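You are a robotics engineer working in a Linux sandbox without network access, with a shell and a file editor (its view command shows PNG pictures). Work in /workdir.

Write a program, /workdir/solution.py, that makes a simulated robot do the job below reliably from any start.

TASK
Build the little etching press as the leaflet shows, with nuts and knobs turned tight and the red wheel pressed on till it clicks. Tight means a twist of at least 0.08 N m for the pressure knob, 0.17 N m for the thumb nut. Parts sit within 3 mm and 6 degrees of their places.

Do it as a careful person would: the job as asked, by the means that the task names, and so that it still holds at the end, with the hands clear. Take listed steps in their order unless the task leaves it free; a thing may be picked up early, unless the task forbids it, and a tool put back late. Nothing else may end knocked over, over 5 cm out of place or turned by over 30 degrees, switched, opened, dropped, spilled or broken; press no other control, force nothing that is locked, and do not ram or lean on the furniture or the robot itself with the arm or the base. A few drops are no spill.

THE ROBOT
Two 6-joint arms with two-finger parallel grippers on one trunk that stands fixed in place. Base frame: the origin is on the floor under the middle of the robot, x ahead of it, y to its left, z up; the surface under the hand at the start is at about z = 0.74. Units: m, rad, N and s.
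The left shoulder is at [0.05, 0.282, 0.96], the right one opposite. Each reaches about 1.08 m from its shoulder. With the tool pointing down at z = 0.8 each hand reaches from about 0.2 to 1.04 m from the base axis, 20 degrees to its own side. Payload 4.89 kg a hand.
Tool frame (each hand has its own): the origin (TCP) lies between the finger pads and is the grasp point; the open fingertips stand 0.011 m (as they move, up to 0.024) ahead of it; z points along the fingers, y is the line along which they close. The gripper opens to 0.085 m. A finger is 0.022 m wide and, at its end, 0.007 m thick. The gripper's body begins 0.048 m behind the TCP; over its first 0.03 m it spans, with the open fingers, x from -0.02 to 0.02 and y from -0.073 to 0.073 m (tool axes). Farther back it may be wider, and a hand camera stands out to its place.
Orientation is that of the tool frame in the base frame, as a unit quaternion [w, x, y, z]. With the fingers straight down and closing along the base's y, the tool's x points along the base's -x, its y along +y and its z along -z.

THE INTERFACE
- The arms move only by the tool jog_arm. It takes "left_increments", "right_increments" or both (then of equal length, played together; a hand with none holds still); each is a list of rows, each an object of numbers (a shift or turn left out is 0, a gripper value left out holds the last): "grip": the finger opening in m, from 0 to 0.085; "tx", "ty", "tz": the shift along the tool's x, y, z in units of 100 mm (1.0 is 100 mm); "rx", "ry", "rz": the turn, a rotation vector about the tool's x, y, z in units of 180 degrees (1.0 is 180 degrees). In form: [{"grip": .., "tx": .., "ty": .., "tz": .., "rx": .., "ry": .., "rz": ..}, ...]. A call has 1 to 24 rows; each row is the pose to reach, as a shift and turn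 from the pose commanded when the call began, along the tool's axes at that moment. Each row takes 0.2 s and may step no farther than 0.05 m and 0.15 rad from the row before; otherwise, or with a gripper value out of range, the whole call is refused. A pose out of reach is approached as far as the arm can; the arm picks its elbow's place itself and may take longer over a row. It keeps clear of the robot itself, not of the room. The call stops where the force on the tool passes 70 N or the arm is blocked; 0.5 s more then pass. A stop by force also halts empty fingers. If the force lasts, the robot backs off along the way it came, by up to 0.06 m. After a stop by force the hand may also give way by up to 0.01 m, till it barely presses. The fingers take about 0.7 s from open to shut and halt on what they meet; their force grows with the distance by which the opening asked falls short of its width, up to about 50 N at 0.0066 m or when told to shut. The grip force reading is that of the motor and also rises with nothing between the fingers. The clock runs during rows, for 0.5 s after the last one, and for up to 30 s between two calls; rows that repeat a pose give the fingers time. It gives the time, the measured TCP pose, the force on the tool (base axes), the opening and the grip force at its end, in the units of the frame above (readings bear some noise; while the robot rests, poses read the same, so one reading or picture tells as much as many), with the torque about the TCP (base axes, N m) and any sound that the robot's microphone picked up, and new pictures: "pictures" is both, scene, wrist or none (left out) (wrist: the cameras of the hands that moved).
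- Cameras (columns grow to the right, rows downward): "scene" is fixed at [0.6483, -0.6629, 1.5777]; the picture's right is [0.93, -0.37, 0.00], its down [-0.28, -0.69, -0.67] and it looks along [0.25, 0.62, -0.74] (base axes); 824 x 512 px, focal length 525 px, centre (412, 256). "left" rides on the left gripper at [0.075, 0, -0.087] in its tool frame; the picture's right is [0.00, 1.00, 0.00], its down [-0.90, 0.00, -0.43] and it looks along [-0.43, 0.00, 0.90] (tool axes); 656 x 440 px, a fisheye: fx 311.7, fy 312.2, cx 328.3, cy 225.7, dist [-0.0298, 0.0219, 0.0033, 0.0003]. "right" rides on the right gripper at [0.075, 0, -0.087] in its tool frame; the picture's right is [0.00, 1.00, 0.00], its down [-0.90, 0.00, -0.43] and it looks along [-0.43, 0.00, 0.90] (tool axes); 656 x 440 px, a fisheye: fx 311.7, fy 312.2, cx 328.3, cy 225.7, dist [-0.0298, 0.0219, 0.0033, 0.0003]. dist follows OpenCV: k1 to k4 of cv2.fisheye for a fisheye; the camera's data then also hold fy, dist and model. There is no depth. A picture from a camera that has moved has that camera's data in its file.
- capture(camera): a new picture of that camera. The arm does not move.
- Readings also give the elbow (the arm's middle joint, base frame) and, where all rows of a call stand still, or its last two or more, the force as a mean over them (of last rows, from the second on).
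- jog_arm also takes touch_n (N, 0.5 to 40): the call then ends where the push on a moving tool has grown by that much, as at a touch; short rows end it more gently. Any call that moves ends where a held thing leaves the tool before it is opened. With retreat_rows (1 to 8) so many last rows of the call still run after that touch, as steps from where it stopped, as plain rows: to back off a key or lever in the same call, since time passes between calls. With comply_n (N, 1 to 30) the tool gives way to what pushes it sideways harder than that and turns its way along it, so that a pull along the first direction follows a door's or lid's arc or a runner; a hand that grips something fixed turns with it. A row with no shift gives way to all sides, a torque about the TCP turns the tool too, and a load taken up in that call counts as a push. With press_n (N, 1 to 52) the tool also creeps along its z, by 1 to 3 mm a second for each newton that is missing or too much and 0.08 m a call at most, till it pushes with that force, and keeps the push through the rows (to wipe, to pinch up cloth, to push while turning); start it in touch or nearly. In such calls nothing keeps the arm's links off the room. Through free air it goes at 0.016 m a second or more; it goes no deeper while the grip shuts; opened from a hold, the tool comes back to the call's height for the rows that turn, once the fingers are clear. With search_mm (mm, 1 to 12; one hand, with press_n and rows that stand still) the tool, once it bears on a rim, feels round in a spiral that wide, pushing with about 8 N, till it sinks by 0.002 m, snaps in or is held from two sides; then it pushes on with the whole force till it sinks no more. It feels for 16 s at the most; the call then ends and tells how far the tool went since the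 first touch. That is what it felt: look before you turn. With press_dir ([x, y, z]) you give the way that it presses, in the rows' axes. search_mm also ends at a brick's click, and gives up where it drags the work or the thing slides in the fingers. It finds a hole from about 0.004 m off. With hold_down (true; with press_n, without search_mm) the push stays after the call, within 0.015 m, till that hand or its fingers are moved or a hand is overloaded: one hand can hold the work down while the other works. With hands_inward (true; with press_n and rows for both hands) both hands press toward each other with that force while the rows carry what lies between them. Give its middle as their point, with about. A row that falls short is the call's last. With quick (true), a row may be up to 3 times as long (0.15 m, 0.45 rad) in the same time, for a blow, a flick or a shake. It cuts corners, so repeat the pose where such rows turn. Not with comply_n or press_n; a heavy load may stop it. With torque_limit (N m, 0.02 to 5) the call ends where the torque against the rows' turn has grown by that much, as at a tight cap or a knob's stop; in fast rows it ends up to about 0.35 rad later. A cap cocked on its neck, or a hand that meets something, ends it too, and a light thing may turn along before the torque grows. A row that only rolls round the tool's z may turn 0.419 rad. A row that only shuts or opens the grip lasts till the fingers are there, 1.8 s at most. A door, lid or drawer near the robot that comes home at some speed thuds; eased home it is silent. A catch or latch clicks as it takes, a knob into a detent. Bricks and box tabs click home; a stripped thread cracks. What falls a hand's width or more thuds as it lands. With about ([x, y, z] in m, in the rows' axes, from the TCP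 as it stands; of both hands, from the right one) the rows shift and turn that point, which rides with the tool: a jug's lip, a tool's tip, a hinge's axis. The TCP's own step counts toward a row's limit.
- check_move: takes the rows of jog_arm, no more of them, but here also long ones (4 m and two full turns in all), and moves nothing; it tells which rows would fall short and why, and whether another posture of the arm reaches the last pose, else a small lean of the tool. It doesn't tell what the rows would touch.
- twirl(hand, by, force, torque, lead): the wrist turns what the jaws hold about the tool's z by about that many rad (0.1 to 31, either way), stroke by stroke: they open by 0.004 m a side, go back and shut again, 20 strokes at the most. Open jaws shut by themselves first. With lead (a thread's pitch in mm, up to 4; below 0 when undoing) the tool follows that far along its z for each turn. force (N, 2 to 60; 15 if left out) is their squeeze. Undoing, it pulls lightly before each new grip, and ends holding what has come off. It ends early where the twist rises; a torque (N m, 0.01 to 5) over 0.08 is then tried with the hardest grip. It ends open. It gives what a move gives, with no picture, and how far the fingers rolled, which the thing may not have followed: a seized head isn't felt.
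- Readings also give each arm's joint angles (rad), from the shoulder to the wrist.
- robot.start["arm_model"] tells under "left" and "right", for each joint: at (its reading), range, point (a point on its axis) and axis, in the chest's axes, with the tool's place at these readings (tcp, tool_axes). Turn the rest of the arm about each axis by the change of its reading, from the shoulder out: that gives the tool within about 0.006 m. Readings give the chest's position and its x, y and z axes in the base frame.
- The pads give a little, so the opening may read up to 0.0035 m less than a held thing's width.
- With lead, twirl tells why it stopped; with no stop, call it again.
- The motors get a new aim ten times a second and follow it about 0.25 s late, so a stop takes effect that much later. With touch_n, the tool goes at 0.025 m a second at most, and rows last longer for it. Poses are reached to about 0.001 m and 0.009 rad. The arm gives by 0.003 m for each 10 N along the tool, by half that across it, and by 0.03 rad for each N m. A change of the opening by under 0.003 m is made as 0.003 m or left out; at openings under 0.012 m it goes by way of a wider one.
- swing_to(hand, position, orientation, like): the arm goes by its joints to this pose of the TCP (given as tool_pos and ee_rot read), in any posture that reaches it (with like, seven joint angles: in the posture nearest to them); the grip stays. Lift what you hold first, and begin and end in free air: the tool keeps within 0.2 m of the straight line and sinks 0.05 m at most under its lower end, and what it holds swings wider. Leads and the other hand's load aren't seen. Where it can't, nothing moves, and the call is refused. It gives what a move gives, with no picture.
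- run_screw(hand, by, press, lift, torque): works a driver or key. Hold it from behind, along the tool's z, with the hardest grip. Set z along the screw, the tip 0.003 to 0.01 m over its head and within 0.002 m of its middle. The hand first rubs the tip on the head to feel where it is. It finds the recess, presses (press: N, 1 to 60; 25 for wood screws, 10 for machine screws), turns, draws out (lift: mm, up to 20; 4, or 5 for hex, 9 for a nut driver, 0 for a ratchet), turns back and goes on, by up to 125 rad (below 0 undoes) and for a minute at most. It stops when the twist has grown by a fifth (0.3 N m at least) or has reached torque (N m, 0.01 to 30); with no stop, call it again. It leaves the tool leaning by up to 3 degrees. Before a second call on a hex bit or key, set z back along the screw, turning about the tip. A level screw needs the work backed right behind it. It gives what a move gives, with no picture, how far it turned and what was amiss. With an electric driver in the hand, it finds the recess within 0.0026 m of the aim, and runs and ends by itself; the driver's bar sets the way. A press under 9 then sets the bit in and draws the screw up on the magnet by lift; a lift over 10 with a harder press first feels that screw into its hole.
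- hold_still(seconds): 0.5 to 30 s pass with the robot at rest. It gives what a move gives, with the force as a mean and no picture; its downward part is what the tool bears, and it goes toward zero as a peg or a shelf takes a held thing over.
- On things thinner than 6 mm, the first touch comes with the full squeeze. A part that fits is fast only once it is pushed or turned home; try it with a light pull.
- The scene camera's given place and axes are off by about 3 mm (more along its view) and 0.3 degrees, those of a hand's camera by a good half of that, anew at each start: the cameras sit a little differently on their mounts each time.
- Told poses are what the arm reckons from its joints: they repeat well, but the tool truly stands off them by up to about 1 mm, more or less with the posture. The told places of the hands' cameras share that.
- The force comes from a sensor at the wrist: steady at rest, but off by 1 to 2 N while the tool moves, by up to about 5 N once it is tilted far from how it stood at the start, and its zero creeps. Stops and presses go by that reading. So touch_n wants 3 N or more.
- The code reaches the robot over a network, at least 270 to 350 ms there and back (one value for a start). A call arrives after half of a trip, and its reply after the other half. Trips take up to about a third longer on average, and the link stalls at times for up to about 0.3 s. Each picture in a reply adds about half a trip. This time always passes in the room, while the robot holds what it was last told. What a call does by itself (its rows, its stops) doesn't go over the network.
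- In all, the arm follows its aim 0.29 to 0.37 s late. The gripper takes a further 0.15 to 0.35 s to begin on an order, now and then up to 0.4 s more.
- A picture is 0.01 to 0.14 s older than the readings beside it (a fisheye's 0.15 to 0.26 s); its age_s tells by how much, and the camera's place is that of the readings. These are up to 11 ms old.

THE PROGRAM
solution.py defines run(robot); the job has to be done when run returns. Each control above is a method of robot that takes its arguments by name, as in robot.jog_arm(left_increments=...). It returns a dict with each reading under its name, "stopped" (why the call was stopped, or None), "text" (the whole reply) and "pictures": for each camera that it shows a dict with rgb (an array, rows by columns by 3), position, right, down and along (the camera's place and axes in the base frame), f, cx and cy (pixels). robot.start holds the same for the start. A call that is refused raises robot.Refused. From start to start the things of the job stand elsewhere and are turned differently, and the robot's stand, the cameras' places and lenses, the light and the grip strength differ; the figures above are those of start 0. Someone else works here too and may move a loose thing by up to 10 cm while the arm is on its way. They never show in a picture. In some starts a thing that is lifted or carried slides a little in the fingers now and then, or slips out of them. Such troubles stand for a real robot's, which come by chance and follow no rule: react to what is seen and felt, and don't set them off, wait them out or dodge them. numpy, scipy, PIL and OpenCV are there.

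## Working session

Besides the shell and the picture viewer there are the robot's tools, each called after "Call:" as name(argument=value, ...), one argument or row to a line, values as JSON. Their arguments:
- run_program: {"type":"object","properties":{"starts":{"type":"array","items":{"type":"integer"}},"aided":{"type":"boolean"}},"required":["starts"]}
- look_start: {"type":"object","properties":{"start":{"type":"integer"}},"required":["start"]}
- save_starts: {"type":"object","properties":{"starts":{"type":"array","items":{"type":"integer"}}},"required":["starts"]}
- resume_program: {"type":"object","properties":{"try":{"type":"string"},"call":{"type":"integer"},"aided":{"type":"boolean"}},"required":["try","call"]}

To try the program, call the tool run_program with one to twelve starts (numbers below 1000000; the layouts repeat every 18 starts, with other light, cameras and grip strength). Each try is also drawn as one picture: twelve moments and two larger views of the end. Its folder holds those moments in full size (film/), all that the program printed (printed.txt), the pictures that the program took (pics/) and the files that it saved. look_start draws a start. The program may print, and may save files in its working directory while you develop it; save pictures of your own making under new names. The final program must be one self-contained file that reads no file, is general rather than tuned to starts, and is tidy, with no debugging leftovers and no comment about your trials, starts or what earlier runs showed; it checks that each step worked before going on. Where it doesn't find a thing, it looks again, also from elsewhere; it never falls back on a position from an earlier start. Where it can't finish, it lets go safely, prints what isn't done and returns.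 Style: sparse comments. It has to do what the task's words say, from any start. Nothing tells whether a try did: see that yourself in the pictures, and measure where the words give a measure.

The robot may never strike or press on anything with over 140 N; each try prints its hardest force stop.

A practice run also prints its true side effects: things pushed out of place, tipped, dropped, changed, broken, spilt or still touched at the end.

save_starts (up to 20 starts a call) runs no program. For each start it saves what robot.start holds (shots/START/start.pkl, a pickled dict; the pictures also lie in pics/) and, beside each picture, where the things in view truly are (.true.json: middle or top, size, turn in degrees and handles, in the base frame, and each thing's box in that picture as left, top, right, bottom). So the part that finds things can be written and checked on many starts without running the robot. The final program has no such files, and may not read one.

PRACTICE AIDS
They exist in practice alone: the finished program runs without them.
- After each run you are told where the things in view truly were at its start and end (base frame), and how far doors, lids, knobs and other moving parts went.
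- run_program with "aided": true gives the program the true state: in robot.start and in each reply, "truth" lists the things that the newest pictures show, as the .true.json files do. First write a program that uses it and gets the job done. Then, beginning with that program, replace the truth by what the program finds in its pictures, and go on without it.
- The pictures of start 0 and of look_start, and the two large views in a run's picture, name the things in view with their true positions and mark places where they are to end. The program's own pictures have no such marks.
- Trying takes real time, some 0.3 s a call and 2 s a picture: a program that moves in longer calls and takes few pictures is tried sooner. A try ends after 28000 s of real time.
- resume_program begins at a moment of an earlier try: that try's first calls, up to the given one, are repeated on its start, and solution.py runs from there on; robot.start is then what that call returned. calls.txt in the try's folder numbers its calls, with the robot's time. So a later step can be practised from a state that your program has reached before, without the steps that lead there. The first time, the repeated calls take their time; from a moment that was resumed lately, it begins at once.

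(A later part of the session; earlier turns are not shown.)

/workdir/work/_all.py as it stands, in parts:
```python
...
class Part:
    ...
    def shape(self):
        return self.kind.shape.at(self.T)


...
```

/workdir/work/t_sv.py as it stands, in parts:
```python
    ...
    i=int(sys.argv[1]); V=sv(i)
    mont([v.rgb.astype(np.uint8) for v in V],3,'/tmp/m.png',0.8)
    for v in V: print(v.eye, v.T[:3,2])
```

View /workdir/runs/020_start0/film.png

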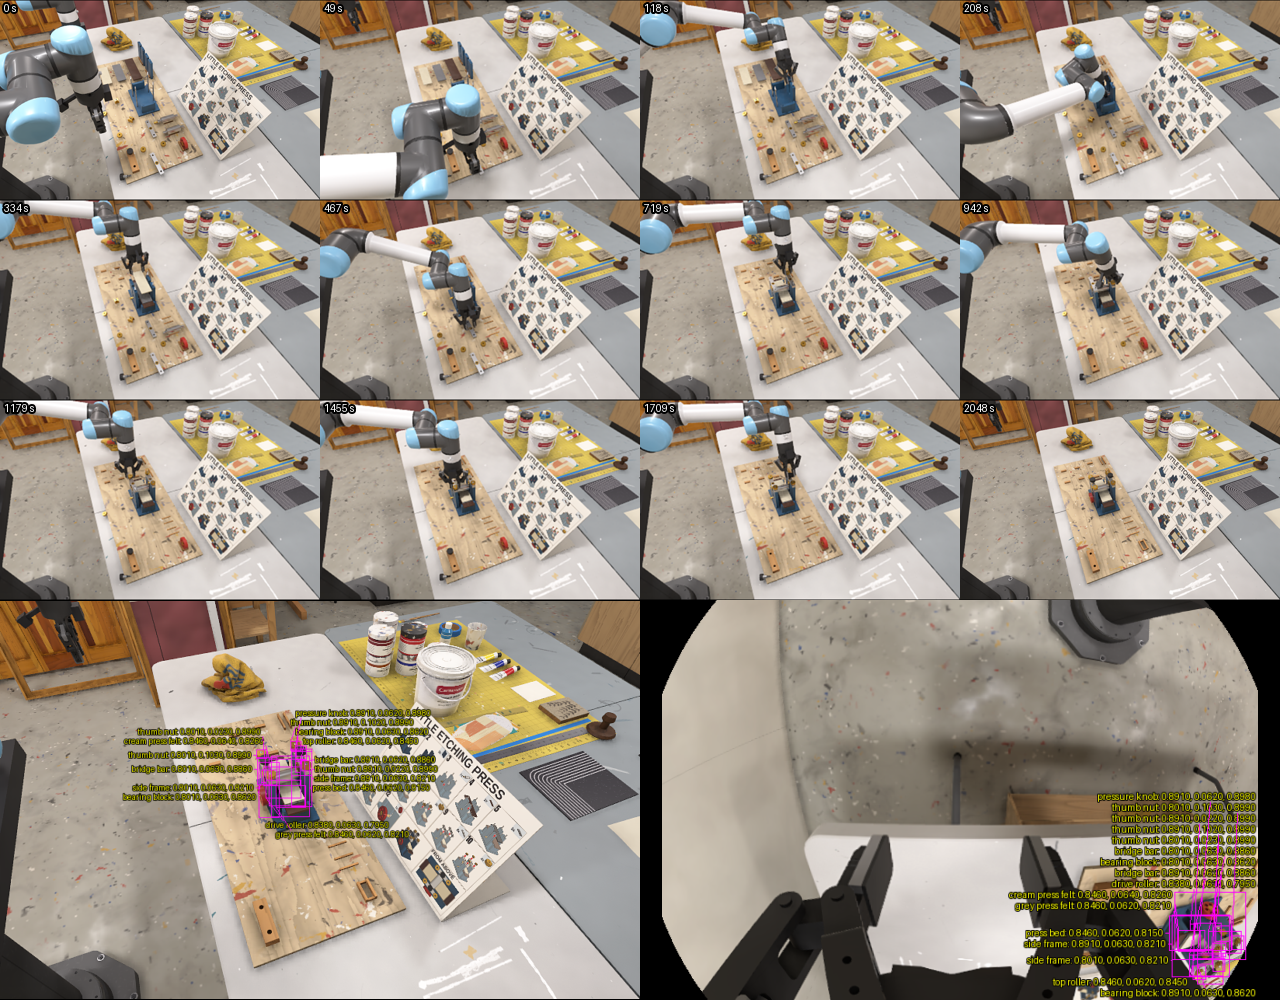

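```bash
cd /workdir; ls -l --time-style=full-iso runs/020_start0/{log.txt,film.png,solution.py,survey_020.pkl,calls.txt} runs/020_start21/{log.txt,film.png} | cut -c25-; ls -l --time-style=full-iso runs/020_start0/st_* runs/020_start0/pics/*.png | cut -c25- | awk 'NR%12==1'; grep -v "found" runs/020_start0/log.txt | cut -c1-140 | sed 's/the force on the tool changed by as much/TOUCH/;s/the torque grew by the amount asked; the/TORQUE/' | tail -n +121 | awk '!/ stroke [0-9]/ || NR%4==0 || /TORQUE/'
```

```text
   12559 1970-01-01 00:00:00.000000000 +0000 runs/020_start0/calls.txt
 1840409 1970-01-01 00:00:00.000000000 +0000 runs/020_start0/film.png
   22190 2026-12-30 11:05:40.632534928 +0000 runs/020_start0/log.txt
   87016 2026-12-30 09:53:05.405398124 +0000 runs/020_start0/solution.py
 2034449 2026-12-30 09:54:58.145220338 +0000 runs/020_start0/survey_020.pkl
 1853231 1970-01-01 00:00:00.000000000 +0000 runs/020_start21/film.png
   22639 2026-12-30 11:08:56.884526115 +0000 runs/020_start21/log.txt
 354692 1970-01-01 00:00:00.000000000 +0000 runs/020_start0/pics/000_left.png
 456068 1970-01-01 00:00:00.000000000 +0000 runs/020_start0/pics/017_right.png
 340743 1970-01-01 00:00:00.000000000 +0000 runs/020_start0/pics/047_left.png
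 354696 1970-01-01 00:00:00.000000000 +0000 runs/020_start0/pics/122_left.png
 358872 1970-01-01 00:00:00.000000000 +0000 runs/020_start0/pics/179_left.png
 343839 1970-01-01 00:00:00.000000000 +0000 runs/020_start0/pics/303_left.png
 394148 1970-01-01 00:00:00.000000000 +0000 runs/020_start0/pics/460_left.png
 407142 1970-01-01 00:00:00.000000000 +0000 runs/020_start0/pics/662_left.png
   8635 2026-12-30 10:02:39.537398008 +0000 runs/020_start0/st_133_step_8.pkl
[187 579s] press 0.57 [0.48 1.   0.47] [-0.07  0.08  0.02]
[187 579s] standing 0.55 [0.49 0.25 0.  ]
[197 611s] stroke 4.91 23.10 [ 2.3 -1.  -0.1] [-2.6 -6.4 -0.1] 0.02 None
[213 674s] stroke 3.13 23.10 [-3.6  1.8 -0.6] [-7.  -3.4 -0.1] -0.00 None
[229 735s] stroke 1.35 23.10 [-4.   1.6 -0.4] [-5.7 -3.2  0.7] 0.00 None
[244 795s] stroke -0.26 23.10 [-3.5  1.3  0.1] [-0.8 -0.7 -0.3] -0.13  the torque grew by the amount asked; th
[247 802s] tighten 3.00 -0.02 [ 0.5 -0.3 -0.7] 
[248 803s] tighten 6.50 0.12 [-0.1  0.1 -0.2] 
[249 805s] tighten 10.00 0.14 [ 0.5 -0.4 -0.4] 
[250 806s] tighten 13.50 0.15 [ 0.5 -0.2 -0.2] 
[251 807s] tighten 17.00 0.23 [-0.1 -0.5 -0.1] 
[252 808s] tighten 20.50 0.23 [-0.4 -1.1 -0.1] 
[253 810s] tighten 24.00 0.29 [-0.2 -0.8 -0.4] 
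[256 813s] press 0.58 [0.63 1.3  0.27] [0.08 0.16 0.04]
[256 813s] inspect 0.46 [0.   0.   0.19] 0.00
[256 813s] step 12
[256 813s] plan thumb nut 2.77 left [15, 15] [ 0.    5.34 28.43] [40, 31]
[257 819s] hover thumb nut 0.54 [0.08 0.1  0.  ] 0.00
[260 825s] closed 23.10 24.40 [-0.73  0.27  0.04] [-0.5  0.3  0.1]
[262 830s] held 0.77 0.77 [-1.51 -0.01  0.6 ] [-0.02  1.51  0.01]
[262 830s] press 0.62 [0.11 0.51 0.03] [0.14 0.2  0.04]
[264 834s] lowered TOUCH [ 0.68 -0.03  0.45] [ 3.2 -2.1  0.5] [0.08 0.04 0.02]
[267 837s] press 0.57 [-0.06  0.8   0.62] [0.12 0.1  0.08]
[267 837s] inspect 0.65 [0.   0.   0.86] 0.00
[267 837s] stroke plan left 22.00 [ 0.    1.6  28.49] -230 -360
[268 847s] press 0.56 [ 0.69  1.47 -0.32] [-0.04  0.14  0.09]
[268 847s] standing 0.57 [ 0.53 -0.18  0.  ]
[279 886s] stroke 4.72 23.10 [ 0.9 -0.8  0.6] [-1.3 -2.6  1.4] -0.00 None
[291 936s] stroke 3.27 23.10 [ 1.1 -0.5 -0.4] [-0.4 -3.3  1.2] -0.04 None
[303 986s] stroke 1.82 23.10 [ 0.5  0.1 -0.5] [-2.8 -0.7  0.4] 0.00 None
[315 1035s] stroke 0.38 23.10 [-2.8  1.1  0. ] [-1.7 -0.9  0.9] 0.03 None
[321 1055s] tighten 3.00 0.12 [ 3.  -1.5 -0.5] 
[322 1057s] tighten 6.50 0.16 [ 1.  -1.4  0.2] 
[323 1059s] tighten 10.00 0.15 [-0.3 -1.8 -0.3] 
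[324 1060s] tighten 13.50 0.31 [ 1.6 -2.6 -2.9] 
[327 1064s] press 0.57 [0.65 1.88 0.25] [0.14 0.03 0.09]
[327 1064s] inspect 0.40 [0.   0.   0.38] 0.00
[327 1064s] step 13
[327 1064s] plan thumb nut 2.60 right [8, 8] [ 0.    2.87 28.93] [40, 31]
[330 1079s] hover thumb nut 0.69 [0.63 0.02 0.  ] 0.00
[333 1085s] closed 24.70 24.40 [-0.    0.52 -0.31] [-0.7 -1.4  0.4]
[335 1092s] held 0.58 0.58 [-1.27 -0.02  0.7 ] [-0.01  0.48  0.  ]
[335 1092s] press 0.52 [0.36 0.46 0.52] [0.11 0.08 0.04]
[337 1096s] lowered  the force on the tool changed by as muc [-0.58  0.2   9.33] [ 0.  -0.6  0.9] [0.14 0.03 0.03]
[338 1098s] lowered  the force on the tool changed by as muc [-0.68  0.3   9.03] [ 0.1 -1.  -1.1] [0.16 0.   0.01]
[339 1116s] searched [ 0.92  0.7  -2.27] [12.5  6.1  0.1] None
[340 1118s] lowered None [ 1.02  0.7  -2.37] [10.4  6.4  3.1] [ 0.17 -0.15  0.02]
[343 1121s] press 0.51 [0.24 0.86 0.55] [0.08 0.08 0.07]
[343 1121s] inspect 0.56 [0.  0.  0.7] 0.00
[343 1121s] stroke plan left 0.00 [ 0.    0.   27.63] 170 -10
[346 1138s] press 0.61 [0.34 2.37 0.52] [0.1  0.27 0.19]
[346 1138s] standing 0.53 [ 0.5  -0.09  0.  ]
[354 1167s] stroke 4.80 23.10 [-3.4  1.7  0.3] [-6.3 -6.9  1. ] 0.02 None
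[366 1217s] stroke 2.80 23.10 [-5.6  2.6  1.1] [-7.1 -4.8  0.8] 0.01 None
[378 1266s] stroke 0.80 23.10 [-2.3  0.8  0.5] [-4.  -3.8  0.3] 0.02 None
[384 1290s] stroke -0.15 23.10 [-2.7  1.6  0.4] [-0.9  0.3  0. ] -0.08  the torque grew by the amount asked; th
[387 1297s] tighten 3.00 0.15 [0.  0.2 0.3] 
[388 1298s] tighten 6.50 0.17 [-0.1 -0.2  0.5] 
[389 1299s] tighten 10.00 0.21 [1.  2.2 1.1] 
[390 1300s] tighten 13.50 0.24 [0.5 2.5 1. ] 
[391 1302s] tighten 17.00 0.31 [4.4 1.7 0.3] 
[394 1306s] press 0.58 [0.91 2.59 0.75] [0.11 0.28 0.09]
[394 1306s] inspect 0.42 [0.   0.   0.52] 0.00
[394 1306s] step 14
[394 1306s] plan thumb nut 2.72 left [6, 15] [ 0.    0.84 28.53] [40, 31]
[395 1312s] hover thumb nut 0.54 [0.44 0.11 0.  ] 0.10
[398 1318s] closed 24.70 24.40 [-0.89  0.25  0.27] [0.3 0.3 0.7]
[400 1324s] held 0.51 0.51 [-1.54 -0.03  0.99] [0.01 2.25 0.  ]
[400 1324s] press 0.61 [0.65 2.57 0.44] [0.09 0.07 0.05]
[402 1328s] lowered None [ 0.35 -0.05 -1.68] [ 2.2 -0.7  5.1] [-0.02  0.09 -0.02]
[405 1332s] press 0.58 [ 0.76  2.73 -0.26] [0.08 0.21 0.04]
[405 1332s] inspect 0.35 [0.   0.   0.61] 0.00
[405 1332s] stroke plan left 0.00 [ 0.    0.   27.63] 160 -20
[406 1336s] press 0.55 [0.75 2.45 0.96] [-0.02  0.22  0.03]
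[406 1336s] standing 0.51 [0.44 0.02 0.  ]
[417 1378s] stroke 4.30 24.70 [ 0.7 -0.3  2.6] [-0.3 -3.9  3. ] 0.02 None
[429 1430s] stroke 2.30 23.10 [-3.6  1.8  0.4] [-2.8 -1.7  0.2] 0.01 None
[441 1481s] stroke 0.30 23.10 [-2.4  1.8  1. ] [-4.4 -0.4  0.8] 0.03 None
[444 1491s] stroke -0.10 23.10 [-2.4  1.5 -0.2] [ 0.1 -0.2 -0.6] -0.11  the torque grew by the amount asked; th
[447 1498s] tighten 3.00 -0.09 [0.1 0.5 0.8] 
[448 1499s] tighten 6.50 0.09 [1.  0.  0.1] 
[449 1500s] tighten 10.00 0.09 [ 1.2 -0.4 -0.1] 
[450 1503s] tighten 13.50 0.07 [ 1.3  0.2 -2. ] 
[451 1504s] tighten 17.00 0.19 [ 0.6  0.1 -2.9] 
[452 1505s] tighten 20.50 0.22 [ 0.1  0.7 -2.3] 
[453 1506s] tighten 24.00 0.25 [ 0.3  0.5 -3.1] 
[454 1508s] tighten 27.50 0.32 [-0.3  0.6 -2.2] 
[457 1512s] press 0.54 [0.78 2.62 0.58] [0.05 0.19 0.1 ]
[457 1512s] inspect 0.42 [0.   0.   0.75] 0.00
[457 1512s] step 15
[457 1512s] plan pressure knob 1.81 left [15, 15] [ 0.   -3.88 53.48] [43, 34]
[458 1518s] hover pressure knob 0.54 [1.44 0.1  0.  ] 0.00
[461 1525s] closed 26.50 26.60 [-0.4   0.14  0.24] [0.6 0.5 0.9]
[463 1531s] held 0.53 0.53 [-0.21 -0.03 -1.27] [ 0.02  0.62 -0.  ]
[463 1531s] press 0.57 [0.47 1.45 0.44] [ 0.17 -0.08  0.04]
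[465 1536s] lowered TOUCH [ 0.62 -0.03 -0.61] [ 3.  -1.2  1.3] [-0.01  0.   -0.01]
[468 1538s] press 0.55 [0.48 1.62 0.78] [ 0.18  0.09 -0.01]
[468 1538s] inspect 0.55 [ 0.    0.   -0.15] 0.00
[468 1538s] stroke plan left 22.00 [ 0.   -0.05 55.15] -40 -190
[469 1545s] press 0.50 [1.24 2.83 0.41] [ 0.07  0.14 -0.  ]
[469 1545s] standing 0.40 [-0.09 -0.62  0.  ]
[475 1560s] stroke 5.34 26.50 [ 2.1 -1.4  2.1] [ 3.5 -4.   4.4] -0.09 None
[491 1621s] stroke 3.68 26.80 [ 0.7 -1.1 -0.2] [ 1.4 -3.2  1.3] -0.02 None
[507 1681s] stroke 2.01 26.80 [ 0.4 -3.3  0. ] [-2.1 -1.7  0.9] -0.08 None
[523 1741s] stroke 0.35 26.50 [ 1.5 -0.3 -0.6] [-3.  -1.   0.5] -0.06 None
[527 1755s] stroke -0.07 26.80 [ 0.9 -0.1 -1. ] [-2.5 -1.6  0.8] -0.05 None
[530 1766s] stroke -0.24 26.80 [ 0.9  0.  -0.5] [ 0.5 -0.7  0.1] -0.23  the torque grew by the amount asked; th
[533 1772s] tighten 3.00 0.15 [ 1.6 -1.2  0. ] 
[534 1774s] tighten 6.50 0.61 [ 3.8 -2.  -0.1] 
[537 1777s] press 0.52 [1.07 3.05 0.64] [0.09 0.18 0.06]
[537 1777s] inspect 0.39 [ 0.    0.   -0.79] 0.00
[537 1777s] step 16
[537 1777s] plan pressure knob 4.33 left [38, 60] [  0.   -17.32  49.  ] [43, 34]
[538 1783s] hover pressure knob 0.48 [-0.65 -2.64  0.  ] 2.77
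[541 1789s] closed 26.80 26.60 [-0.53  0.65  0.32] [0.8 0.5 1.1]
[544 1800s] held 0.68 0.68 [-0.81 -0.    1.31] [0.01 1.99 0.02]
[544 1800s] press 0.55 [ 0.85  2.85 -0.2 ] [0.09 0.02 0.11]
[546 1805s] lowered TOUCH [ 1.18 -0.33  8.29] [1.4 2.3 3.5] [ 0.02  0.05 -0.06]
[547 1806s] lowered TOUCH [ 1.08 -0.13  8.29] [0.8 2.1 3.3] [ 0.01  0.11 -0.1 ]
[548 1811s] searched [-0.72 -1.23 -2.01] [1.1 1.6 3.3] stopped in row 2 (left hand): it sank and bears again, or is held from two sides; the
[549 1812s] lowered None [-0.72 -1.33 -2.01] [1.1 2.2 6.7] [-0.13  0.22 -0.13]
[552 1816s] press 0.55 [ 1.09  2.9  -0.42] [0.12 0.06 0.1 ]
[552 1816s] inspect 0.52 [ 0.    0.   -0.65] 0.00
[552 1816s] stroke plan left 0.00 [ 0.  0. 57.] 160 -20
[553 1825s] press 0.53 [1.17 3.35 0.55] [0.09 0.26 0.12]
[553 1825s] standing 0.46 [-0.07  0.03  0.  ]
[564 1862s] stroke 4.26 26.80 [-3.1  1.6 -0.1] [-1.8 -3.4  0. ] 0.02 None
[576 1912s] stroke 2.26 26.80 [-3.3  1.4 -0.2] [-3.6 -0.7 -0.5] 0.04 None
[588 1961s] stroke 0.25 26.80 [-2.7  2.1 -0.2] [-4.4 -2.7  0.1] 0.03 None
[591 1974s] stroke -0.20 26.80 [-2.4  2.  -0.3] [ 0.9 -0.9  0.2] -0.12  the torque grew by the amount asked; th
[594 1980s] tighten 3.00 0.12 [ 0.8  0.5 -0.7] 
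[595 1982s] tighten 6.50 0.14 [ 0.3 -0.2 -0.3] 
[596 1983s] tighten 10.00 0.15 [ 0.5 -0.2 -0.4] 
[597 1984s] tighten 13.50 0.34 [ 0.6 -0.1 -0.3] 
[600 1987s] press 0.54 [1.13 3.4  0.73] [0.11 0.23 0.08]
[600 1987s] inspect 0.51 [ 0.    0.   -0.64] 0.00
[600 1987s] step 17
[600 1987s] plan red wheel 2.89 right [30, 30] [-11.4    0.     7.75] [70, 61]
[602 2001s] hover red wheel 0.73 [1.7  0.78 0.  ] 0.20
[605 2007s] closed 53.60 54.00 [-0.73 -0.31  0.41] [-0.9 -1.  -0.6]
[607 2020s] held 0.72 0.72 [-0.33  0.03 -0.74] [-0.   -1.13 -0.  ]
[607 2020s] press 0.52 [ 0.75  1.91 -1.  ] [0.08 0.01 0.09]
[609 2024s] lowered  the force on the tool changed by as muc [-12.57   0.44  -0.79] [-1.6 -1.1 -0.6] [ 0.16 -0.2   0.13]
[610 2026s] lowered  the force on the tool changed by as muc [-0.37  0.04  0.71] [-3.1 -1.6  1.9] [ 0.2  -0.14  0.14]
[611 2028s] pushed 14 [ 0.4  0.  -0.1] [-12.9  -2.1   3.3] 
[612 2030s] pushed 20 [0.4 0.3 0.1] [-19.5  -3.5   4.1] 
[613 2032s] pushed 26 [0.6 0.4 0.1] [-25.1  -3.4   4.4] 
[614 2034s] pushed 31 [2.2 0.6 0.5] [-28.8  -5.1   5.8] snap
[617 2038s] press 0.41 [ 1.2   1.95 -0.57] [ 0.1  -0.    0.01]
[617 2038s] inspect 0.41 [-0.57  0.    0.  ] 0.00
The press is built.
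cpu 163 time 2047.4
```

```bash
cd /workdir; for r in 020_start0 020_start21; do ls -l --time-style=full-iso runs/$r/st_* | awk '{print substr($7,1,8),$9}' | sed 's/runs.*st_//' | tr '\n' ' '; echo; grep " step " runs/$r/log.txt | awk '{print $2}' | tr '\n' ' '; echo; done; sed -n 345,356p runs/020_start0/calls.txt; sed -n 275,282p runs/020_start0/calls.txt;  grep -v "found" runs/020_start21/log.txt | cut -c1-140 | sed 's/the force on the tool changed by as mu/TOUCH/;s/the torque grew by the amount asked; th/TORQUE/' | grep -v "\] press 0\|tighten" | awk '!/ stroke [0-9]/' | sed -n '14,32p;60,200p'
```

```text
09:54:58 020_step_0.pkl 09:56:03 032_step_1.pkl 09:57:17 047_step_2.pkl 09:58:08 060_step_3.pkl 09:59:04 073_step_4.pkl 10:00:16 094_step_5.pkl 10:01:01 106_step_6.pkl 10:01:48 119_step_7.pkl 10:02:39 133_step_8.pkl 10:03:23 144_step_9.pkl 10:04:47 159_step_10.pkl 10:05:41 172_step_11.pkl 10:16:40 256_step_12.pkl 10:26:43 327_step_13.pkl 10:37:18 394_step_14.pkl 10:46:36 457_step_15.pkl 10:56:40 537_step_16.pkl 11:04:00 600_step_17.pkl 
56s] 123s] 170s] 213s] 257s] 309s] 342s] 380s] 419s] 448s] 494s] 532s] 813s] 1064s] 1306s] 1512s] 1777s] 1987s] 
09:54:53 020_step_0.pkl 09:56:27 035_step_1.pkl 09:57:45 050_step_2.pkl 10:00:05 077_step_3.pkl 10:00:55 088_step_4.pkl 10:01:31 099_step_5.pkl 10:02:09 110_step_6.pkl 10:03:01 123_step_7.pkl 10:03:52 136_step_8.pkl 10:05:10 158_step_9.pkl 10:05:56 169_step_10.pkl 10:06:44 182_step_11.pkl 10:16:21 244_step_12.pkl 10:30:54 331_step_13.pkl 10:40:04 393_step_14.pkl 10:49:29 459_step_15.pkl 10:59:39 538_step_16.pkl 11:07:15 603_step_17.pkl 
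55s] 133s] 179s] 282s] 315s] 344s] 372s] 409s] 448s] 508s] 536s] 572s] 783s] 1098s] 1295s] 1493s] 1759s] 1982s] 
345 1132.6 s jog_arm
346 1138.3 s jog_arm
347 1140.3 s jog_arm
348 1142.2 s jog_arm
349 1144.0 s jog_arm
350 1146.5 s jog_arm
351 1153.3 s jog_arm
352 1158.2 s jog_arm
353 1160.5 s jog_arm
354 1166.9 s jog_arm
355 1171.3 s jog_arm
356 1173.0 s jog_arm
275 867.8 s jog_arm
276 873.2 s jog_arm
277 878.7 s jog_arm
278 880.3 s jog_arm
279 885.7 s jog_arm
280 891.2 s jog_arm
281 892.9 s jog_arm
282 898.4 s jog_arm
[36 137s] hover side frame 0.74 [0.55 0.68 0.  ] 0.07
[39 143s] closed 14.10 14.00 [-0.31 -0.03  0.13] [-1.   0.4  0. ]
[42 154s] held 0.61 0.61 [ 0.7  -0.2  -0.48] [-0.05  0.13 -0.03]
[44 159s] lowered TOUCHch [  0.2   -0.05 130.49] [-0.5  0.7 -1.8] [-0.05 -0.15  0.04]
[45 161s] lowered TOUCHch [  0.    -0.05 130.49] [-0.2  0.4 -2. ] [-0.06 -0.11  0.03]
[46 172s] searched [ 0.3  -0.15 50.29] [-1.   0.2 -3.8] None
[47 175s] lowered None [ 1.4  -0.45  0.99] [-2.4  0.6  6.9] [0.05 0.03 0.02]
[50 179s] inspect 0.36 [ 0.    0.   -0.17] 0.00
[50 179s] step 2
[50 179s] aside drive roller 2.06 right [np.float64(21.9999105179042), np.float64(21.9999105179042)] [-150.  130.    4.] 0.00
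[53 201s] hover drive roller 0.33 [ 0.01 -0.06  0.  ] 0.00
[56 208s] closed 31.40 32.00 [ 0.58 -0.12 -1.14] [-0.3 -0.2 -0.9]
[59 227s] held 0.52 0.52 [-1.35 -0.11  0.9 ] [-0.04  0.47 -0.11]
[61 232s] lowered None [ 0.16  0.38 -0.51] [-3.1 -0.6  4.1] [-0.23 -0.18 -0.06]
[63 236s] plan drive roller 1.32 left [0, 0] [ 0.    0.   18.57] [48, 39]
[66 250s] hover drive roller 0.43 [ 0.94 -0.18  0.  ] 0.14
[69 257s] closed 31.80 32.00 [ 0.31  0.66 -0.42] [-0.4 -0.6 -0.7]
[72 271s] held 0.53 0.53 [-0.24 -0.05 -0.42] [0.   0.52 0.08]
[74 278s] lowered None [ 0.52 -0.3   0.32] [-1.9 -0.1  7.4] [ 0.14  0.24 -0.03]
[120 405s] lowered None [-0.11 -0.07 -0.74] [ 0.4 -0.2  4.1] [-0.02  0.2  -0.04]
[123 409s] inspect 0.46 [ 0.    0.   -0.07] 0.00
[123 409s] step 7
[123 409s] plan bearing block 1.62 left [15, 15] [ 0.    6.55 37.44] [37, 28]
[126 425s] hover bearing block 0.57 [-1.1   1.14  0.  ] 0.07
[129 431s] closed 21.10 21.00 [-0.08  0.59  0.  ] [-1.2 -0.3 -0.1]
[131 439s] held 0.53 0.53 [-1.51  0.1   0.41] [-0.13 -1.05  0.13]
[133 444s] lowered None [ 0.28 -0.6  -0.35] [-0.1 -0.3  5.1] [-0.07 -0.12  0.04]
[136 448s] inspect 0.49 [ 0.    0.   -1.11] 0.00
[136 448s] step 8
[136 448s] aside bearing block 5.04 left [np.float64(45.00000000006961), np.float64(44.99991051764621)] [-160.   80.  -12.] 0.00
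[137 457s] hover bearing block 0.70 [ 0.94 -0.49  0.  ] 0.89
[140 463s] closed 25.90 26.00 [-0.4   0.1   0.33] [-0.5  0.9  1. ]
[143 475s] held 0.70 0.70 [-0.31 -0.08  0.19] [ 0.   -0.99 -0.07]
[145 479s] lowered None [ 0.13  0.04 -1.95] [-1.2  2.   5.4] [-0.21  0.05  0.17]
[147 483s] plan bearing block 1.12 left [0, 0] [ 0.   0.  36.3] [37, 28]
[148 488s] hover bearing block 0.56 [-0.91  0.85  0.  ] 2.16
[151 494s] closed 21.10 21.00 [ 0.07 -0.51 -0.25] [-0.8  0.5  0.2]
[153 500s] held 0.49 0.49 [-1.02  0.05  0.03] [-0.13 -1.    0.11]
[155 505s] lowered TOUCHch [ 0.03 -0.27  0.08] [0.4 0.1 1.8] [-0.07 -0.11  0.  ]
[158 508s] inspect 0.41 [ 0.    0.   -1.26] 0.00
[158 508s] step 9
[158 508s] plan bridge bar 1.91 left [8, 8] [ 0.   17.25 29.52] [34, 25]
[159 515s] hover bridge bar 0.63 [-1.09  0.01  0.  ] 0.08
[162 520s] closed 18.10 18.00 [-0.29  0.22 -0.37] [-0.8  0.5 -0.1]
[164 527s] held 0.58 0.58 [-1.06 -0.1   0.62] [-0.02 -0.54 -0.24]
[166 532s] lowered None [ 0.43 -0.84  0.42] [ 0.8 -0.8  6.7] [-0.15 -0.16  0.02]
[169 536s] inspect 0.46 [ 0.    0.   -0.37] 0.00
[169 536s] step 10
[169 536s] plan bridge bar 1.73 right [15, 15] [ 0.   20.13 29.68] [34, 25]
[171 548s] hover bridge bar 0.65 [-0.29 -0.27  0.  ] 0.08
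[174 553s] closed 18.10 18.00 [ 0.18  0.08 -0.68] [1.  0.2 0.9]
[177 563s] held 0.65 0.65 [-0.38 -0.01  1.12] [ 0.04 -0.6  -0.  ]
[179 568s] lowered None [-0.63  0.18 -0.58] [-0.1 -0.1  3.6] [0.37 0.05 0.06]
[182 572s] inspect 0.67 [ 0.    0.   -0.11] 0.00
[182 572s] step 11
[182 572s] plan thumb nut 2.33 left [8, 8] [ 0.    2.87 28.93] [40, 31]
[186 590s] hover thumb nut 0.55 [-0.69 -0.39  0.  ] 0.00
[189 596s] closed 23.30 24.40 [-0.1   0.12  0.27] [-0.2  0.3 -0.1]
[191 603s] held 0.76 0.76 [-0.52 -0.02  0.4 ] [-0.03 -2.15  0.  ]
[193 607s] lowered TOUCHch [0.67 0.16 0.08] [-0.4  1.   0.7] [-0.17 -0.13  0.01]
[196 610s] inspect 0.66 [0.   0.   0.85] 0.00
[196 610s] stroke plan left 0.00 [ 0.    0.   25.93] 170 -10
[197 618s] standing 0.49 [ 0.36 -0.15  0.  ]
[235 770s] stroke -0.16 22.90 [-5.6  2.9 -0.3] [-1.1  1.2 -0.9] -0.13  TORQUE
[244 783s] inspect 0.42 [0.   0.   0.87] 0.00
[244 783s] step 12
[244 783s] plan thumb nut 2.42 left [8, 8] [ 0.   -2.87 28.93] [40, 31]
[245 792s] hover thumb nut 0.51 [-0.02  0.15  0.  ] 0.00
[248 798s] closed 23.30 24.40 [-0.17  0.17  0.67] [-1.   0.2 -0.3]
[250 805s] held 0.73 0.73 [-0.37  0.04  0.55] [-0.01 -0.93  0.  ]
[252 809s] lowered None [ 0.54 -0.24  0.55] [0.1 0.1 6.1] [-0.13  0.02 -0.02]
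[255 812s] inspect 0.52 [0.   0.   0.91] 0.00
[255 812s] stroke plan left 15.00 [ 0.    0.84 28.53] -40 -190
[256 822s] standing 0.61 [ 0.48 -0.31  0.  ]
[314 1053s] stroke -0.04 23.30 [ 0.   1.  -2.4] [-6.3  1.3 -1.2] 0.03 None
[318 1071s] stroke -0.45 23.30 [ 0.3  1.2 -1.6] [-2.5 -3.9 -1. ] 0.03 None
[321 1083s] stroke -0.65 24.40 [-4.1  3.3 -1.4] [ 0.8 -1.3 -2.1] -0.04  TORQUE
[331 1098s] inspect 0.41 [ 0.   0.  -0.1] 0.00
[331 1098s] step 13
[331 1098s] plan thumb nut 1.94 left [0, 0] [ 0.    0.   27.63] [40, 31]
[332 1108s] hover thumb nut 0.52 [0.27 0.43 0.  ] 0.00
[335 1114s] closed 24.80 24.40 [-0.84  0.28  0.67] [ 0.2  0.6 -0.8]
[337 1120s] held 0.69 0.69 [-0.8  -0.    0.52] [-0.   -0.08  0.  ]
[339 1124s] lowered None [ 0.39 -0.47 -0.22] [-1.4 -0.6  4.7] [-0.03  0.02  0.03]
[342 1128s] inspect 0.57 [ 0.    0.   -0.22] 0.00
[342 1128s] stroke plan left 0.00 [ 0.    0.   27.63] 170 -10
[343 1134s] standing 0.51 [-0.18  0.41  0.  ]
[381 1278s] stroke -0.11 23.30 [-2.7  1.9 -1.7] [-0.1  0.6 -1.3] -0.12  TORQUE
[393 1295s] inspect 0.51 [0.   0.   0.16] 0.00
[393 1295s] step 14
[393 1295s] plan thumb nut 1.94 left [0, 0] [ 0.    0.   27.63] [40, 31]
[394 1303s] hover thumb nut 0.50 [ 0.92 -0.24  0.  ] 0.00
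[397 1309s] closed 24.40 24.40 [-0.17 -0.28  0.05] [ 0.3  1.2 -0.8]
[399 1315s] held 0.59 0.59 [-0.42 -0.01  1.23] [-0.02  0.3   0.  ]
[401 1319s] lowered TOUCHch [-0.17  0.43  8.97] [ 0.1  0.4 -2. ] [-0.04 -0.02  0.01]
[402 1320s] lowered None [ 0.63 -0.47 -0.13] [1.4 0.4 3.1] [-0.14  0.04  0.01]
[405 1324s] inspect 0.51 [ 0.    0.   -0.19] 0.00
[405 1324s] stroke plan left 0.00 [ 0.    0.   27.63] 160 -20
[406 1330s] standing 0.56 [-0.35 -0.21  0.  ]
[444 1472s] stroke -0.14 23.30 [-3.5  1.7 -1.8] [-0.3  0.8 -1.1] -0.13  TORQUE
[459 1493s] inspect 0.49 [ 0.    0.   -0.41] 0.00
[459 1493s] step 15
[459 1493s] plan pressure knob 3.20 left [36, 38] [  0.   -11.08  53.18] [43, 34]
[460 1499s] hover pressure knob 0.63 [-0.03  0.23  0.  ] 0.04
[463 1505s] closed 26.60 26.60 [-0.17 -0.15  0.23] [-0.4 -0.5 -1.2]
[466 1517s] held 0.47 0.47 [-1.17  0.02  0.9 ] [-0.   -0.42  0.  ]
[468 1521s] lowered TOUCHch [-0.49 -0.01  2.56] [ 0.   0.9 -3.5] [-0.32  0.01 -0.02]
[471 1525s] inspect 0.35 [ 0.    0.   -1.09] 0.00
[471 1525s] stroke plan left 8.00 [ 0.    2.5  56.82] 150 -10
[472 1532s] standing 0.43 [-0.18  0.36  0.  ]
[526 1734s] stroke -0.02 26.60 [-5.1  2.8 -1.7] [-5.  -1.3 -1.3] 0.02 None
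[529 1746s] stroke -0.20 26.60 [-4.6  2.1 -1.8] [ 0.3 -0.1 -1.5] -0.11  TORQUE
[538 1759s] inspect 0.40 [ 0.    0.   -0.41] 0.00
[538 1759s] step 16
[538 1759s] plan pressure knob 3.51 right [25, 45] [  0.   -16.97  47.48] [35, 34]
[540 1772s] hover pressure knob 0.41 [1.98 1.04 0.  ] 1.26
[543 1777s] closed 26.60 26.60 [-0.25  0.32  0.74] [ 0.1 -0.5  1.5]
[545 1786s] held 0.43 0.43 [-0.11  0.17 -0.39] [-0.08  2.51  0.06]
[547 1790s] lowered  TOUCHc [ 0.07 -0.   10.57] [-0.4  1.3 -1.2] [-0.06 -0.27 -0.2 ]
[548 1791s] lowered  TOUCHc [-0.43 -0.2  10.47] [ 0.1  1.7 -2.5] [-0.03 -0.39 -0.23]
[549 1796s] searched [-0.23 -0.    1.17] [ 0.1  0.4 -1.1] stopped in row 2 (right hand): it sank and bears again, or is held from two sides;
[550 1798s] lowered  TOUCHc [-0.23 -0.    1.07] [ 0.4  1.4 -1.5] [-0.04 -0.32 -0.24]
[553 1801s] inspect 0.49 [ 0.    0.   -0.11] 0.00
[553 1801s] stroke plan left 0.00 [ 0.  0. 57.] 170 -10
[556 1819s] standing 0.44 [-0.07 -0.41  0.  ]
[594 1968s] stroke -0.21 26.60 [ 0.2  0.8 -1.1] [-0.2  0.2 -1.2] -0.10  TORQUE
[603 1982s] inspect 0.51 [ 0.    0.   -0.54] 0.00
[603 1982s] step 17
[603 1982s] plan red wheel 2.90 right [30, 30] [-11.4    0.     7.75] [70, 61]
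[605 1995s] hover red wheel 0.70 [1.81 1.27 0.  ] 1.24
[608 2002s] closed 53.60 54.00 [-0.6   0.21 -0.01] [ 1.5  0.4 -0.9]
[610 2014s] held 0.69 0.69 [ 0.57  0.01 -0.24] [-0.01 -1.06 -0.01]
[612 2020s] lowered  TOUCHc [-0.61  1.29 -0.06] [-0.9  0.  -1.2] [-0.08  0.03 -0.12]
[613 2021s] pushed 14 [0.5 0.5 0. ] [-14.8  -1.5   0.4] 
[614 2023s] pushed 20 [0.7 0.6 0.1] [-19.   -1.2   0.5] 
[615 2025s] pushed 26 [1.7 0.4 0.5] [-26.1  -3.    1.9] snap
[618 2028s] press lost 0.29 0.35 [2.64 2.32 0.  ]
[618 2028s] inspect 0.14 [-1.42  0.    0.  ] 0.00
[619 2038s] inspect 0.48 [-4.06  0.    0.  ] 0.00
The press is built.
cpu 195 time 2046.9
```

```bash
cd /workdir; cat work/mont.py; cat > work/mo.py <<'EOF'
import sys,cv2,numpy as np
fs=sys.argv[3:]; cols=int(sys.argv[1]); W=int(sys.argv[2]); H=W*3//4; ims=[]
for f in fs:
    im=cv2.imread(f); s=min(W/im.shape[1],H/im.shape[0]); im=cv2.resize(im,None,fx=s,fy=s,interpolation=cv2.INTER_AREA)
    c=np.zeros((H,W,3),np.uint8); c[:im.shape[0],:im.shape[1]]=im[:H,:W]
    cv2.putText(c,'/'.join(f.split('/')[-2:])[-34:],(2,12),0,0.4,(0,0,255),1); ims.append(c)
while len(ims)%cols: ims.append(np.zeros((H,W,3),np.uint8))
cv2.imwrite('/tmp/m.png',np.vstack([np.hstack(ims[k:k+cols]) for k in range(0,len(ims),cols)]))
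EOF
python3 work/mo.py 3 450 runs/020_start21/o_61[89]* runs/020_start0/o_617* $(ls runs/020_start21/pics/* | grep png | tail -2) $(ls runs/020_start0/pics/* | grep png | tail -1); grep "\] press " runs/020_start21/log.txt | tail -22 | cut -c1-80
```

```text
import sys, numpy as np
from PIL import Image, ImageDraw
def mont(files, cols, out, scale=1.0, crop=None, labels=None):
    ims=[Image.open(f).convert('RGB') if isinstance(f,str) else Image.fromarray(f) for f in files]
    if crop: ims=[i.crop(crop) for i in ims]
    ims=[i.resize((int(i.width*scale),int(i.height*scale)),Image.LANCZOS) for i in ims]
    w=max(i.width for i in ims);h=max(i.height for i in ims)
    rows=(len(ims)+cols-1)//cols
    M=Image.new('RGB',(w*cols,h*rows))
    for k,i in enumerate(ims):
        if labels:
            d=ImageDraw.Draw(i); d.rectangle((0,0,8+6*len(str(labels[k])),13),fill=(0,0,0)); d.text((2,1),str(labels[k]),fill=(255,255,0))
        M.paste(i,((k%cols)*w,(k//cols)*h))
    M.save(out)
[256 822s] press 0.57 [ 1.38  1.75 -0.86] [-0.09 -0.16  0.11]
[331 1098s] press 0.58 [ 2.02  2.06 -0.69] [-0.06 -0.2   0.28]
[337 1120s] press 0.49 [ 1.36  0.63 -0.06] [0.1  0.17 0.09]
[342 1128s] press 0.49 [1.53 1.01 0.06] [0.08 0.18 0.05]
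[343 1134s] press 0.59 [ 2.04  1.53 -0.43] [0.11 0.15 0.32]
[393 1295s] press 0.60 [ 2.44  1.82 -0.19] [0.04 0.15 0.15]
[399 1315s] press 0.53 [1.59 1.3  0.17] [0.02 0.15 0.01]
[405 1324s] press 0.52 [ 1.71  1.43 -0.14] [-0.01  0.2  -0.02]
[406 1330s] press 0.54 [ 2.52  2.27 -0.29] [-0.09  0.16  0.09]
[459 1493s] press 0.54 [ 2.63  1.76 -0.24] [-0.03  0.12  0.02]
[466 1517s] press 0.61 [ 2.28  1.87 -0.06] [ 0.11 -0.22 -0.06]
[471 1525s] press 0.59 [ 2.48  2.13 -0.43] [ 0.1  -0.24 -0.08]
[472 1532s] press 0.51 [ 2.56  2.33 -0.21] [-0.02 -0.2   0.07]
[538 1759s] press 0.51 [ 3.12  2.32 -0.52] [ 0.   -0.2   0.09]
[545 1786s] press 0.49 [2.91 2.7  0.12] [0.06 0.03 0.19]
[553 1801s] press 0.49 [2.7  2.67 0.34] [0.05 0.05 0.25]
[556 1819s] press 0.54 [2.89 2.38 0.02] [0.04 0.14 0.27]
[603 1982s] press 0.49 [ 3.26  2.68 -0.42] [0.02 0.14 0.19]
[610 2014s] press 0.43 [ 0.86  1.64 -0.57] [0.02 0.01 0.13]
[618 2028s] press lost 0.29 0.35 [2.64 2.32 0.  ]
[618 2028s] press 0.29 [-0.25  0.59  0.7 ] [-0.03 -0.02  0.09]
[619 2038s] press 0.51 [2.67 2.85 0.14] [0.   0.18 0.1 ]
```

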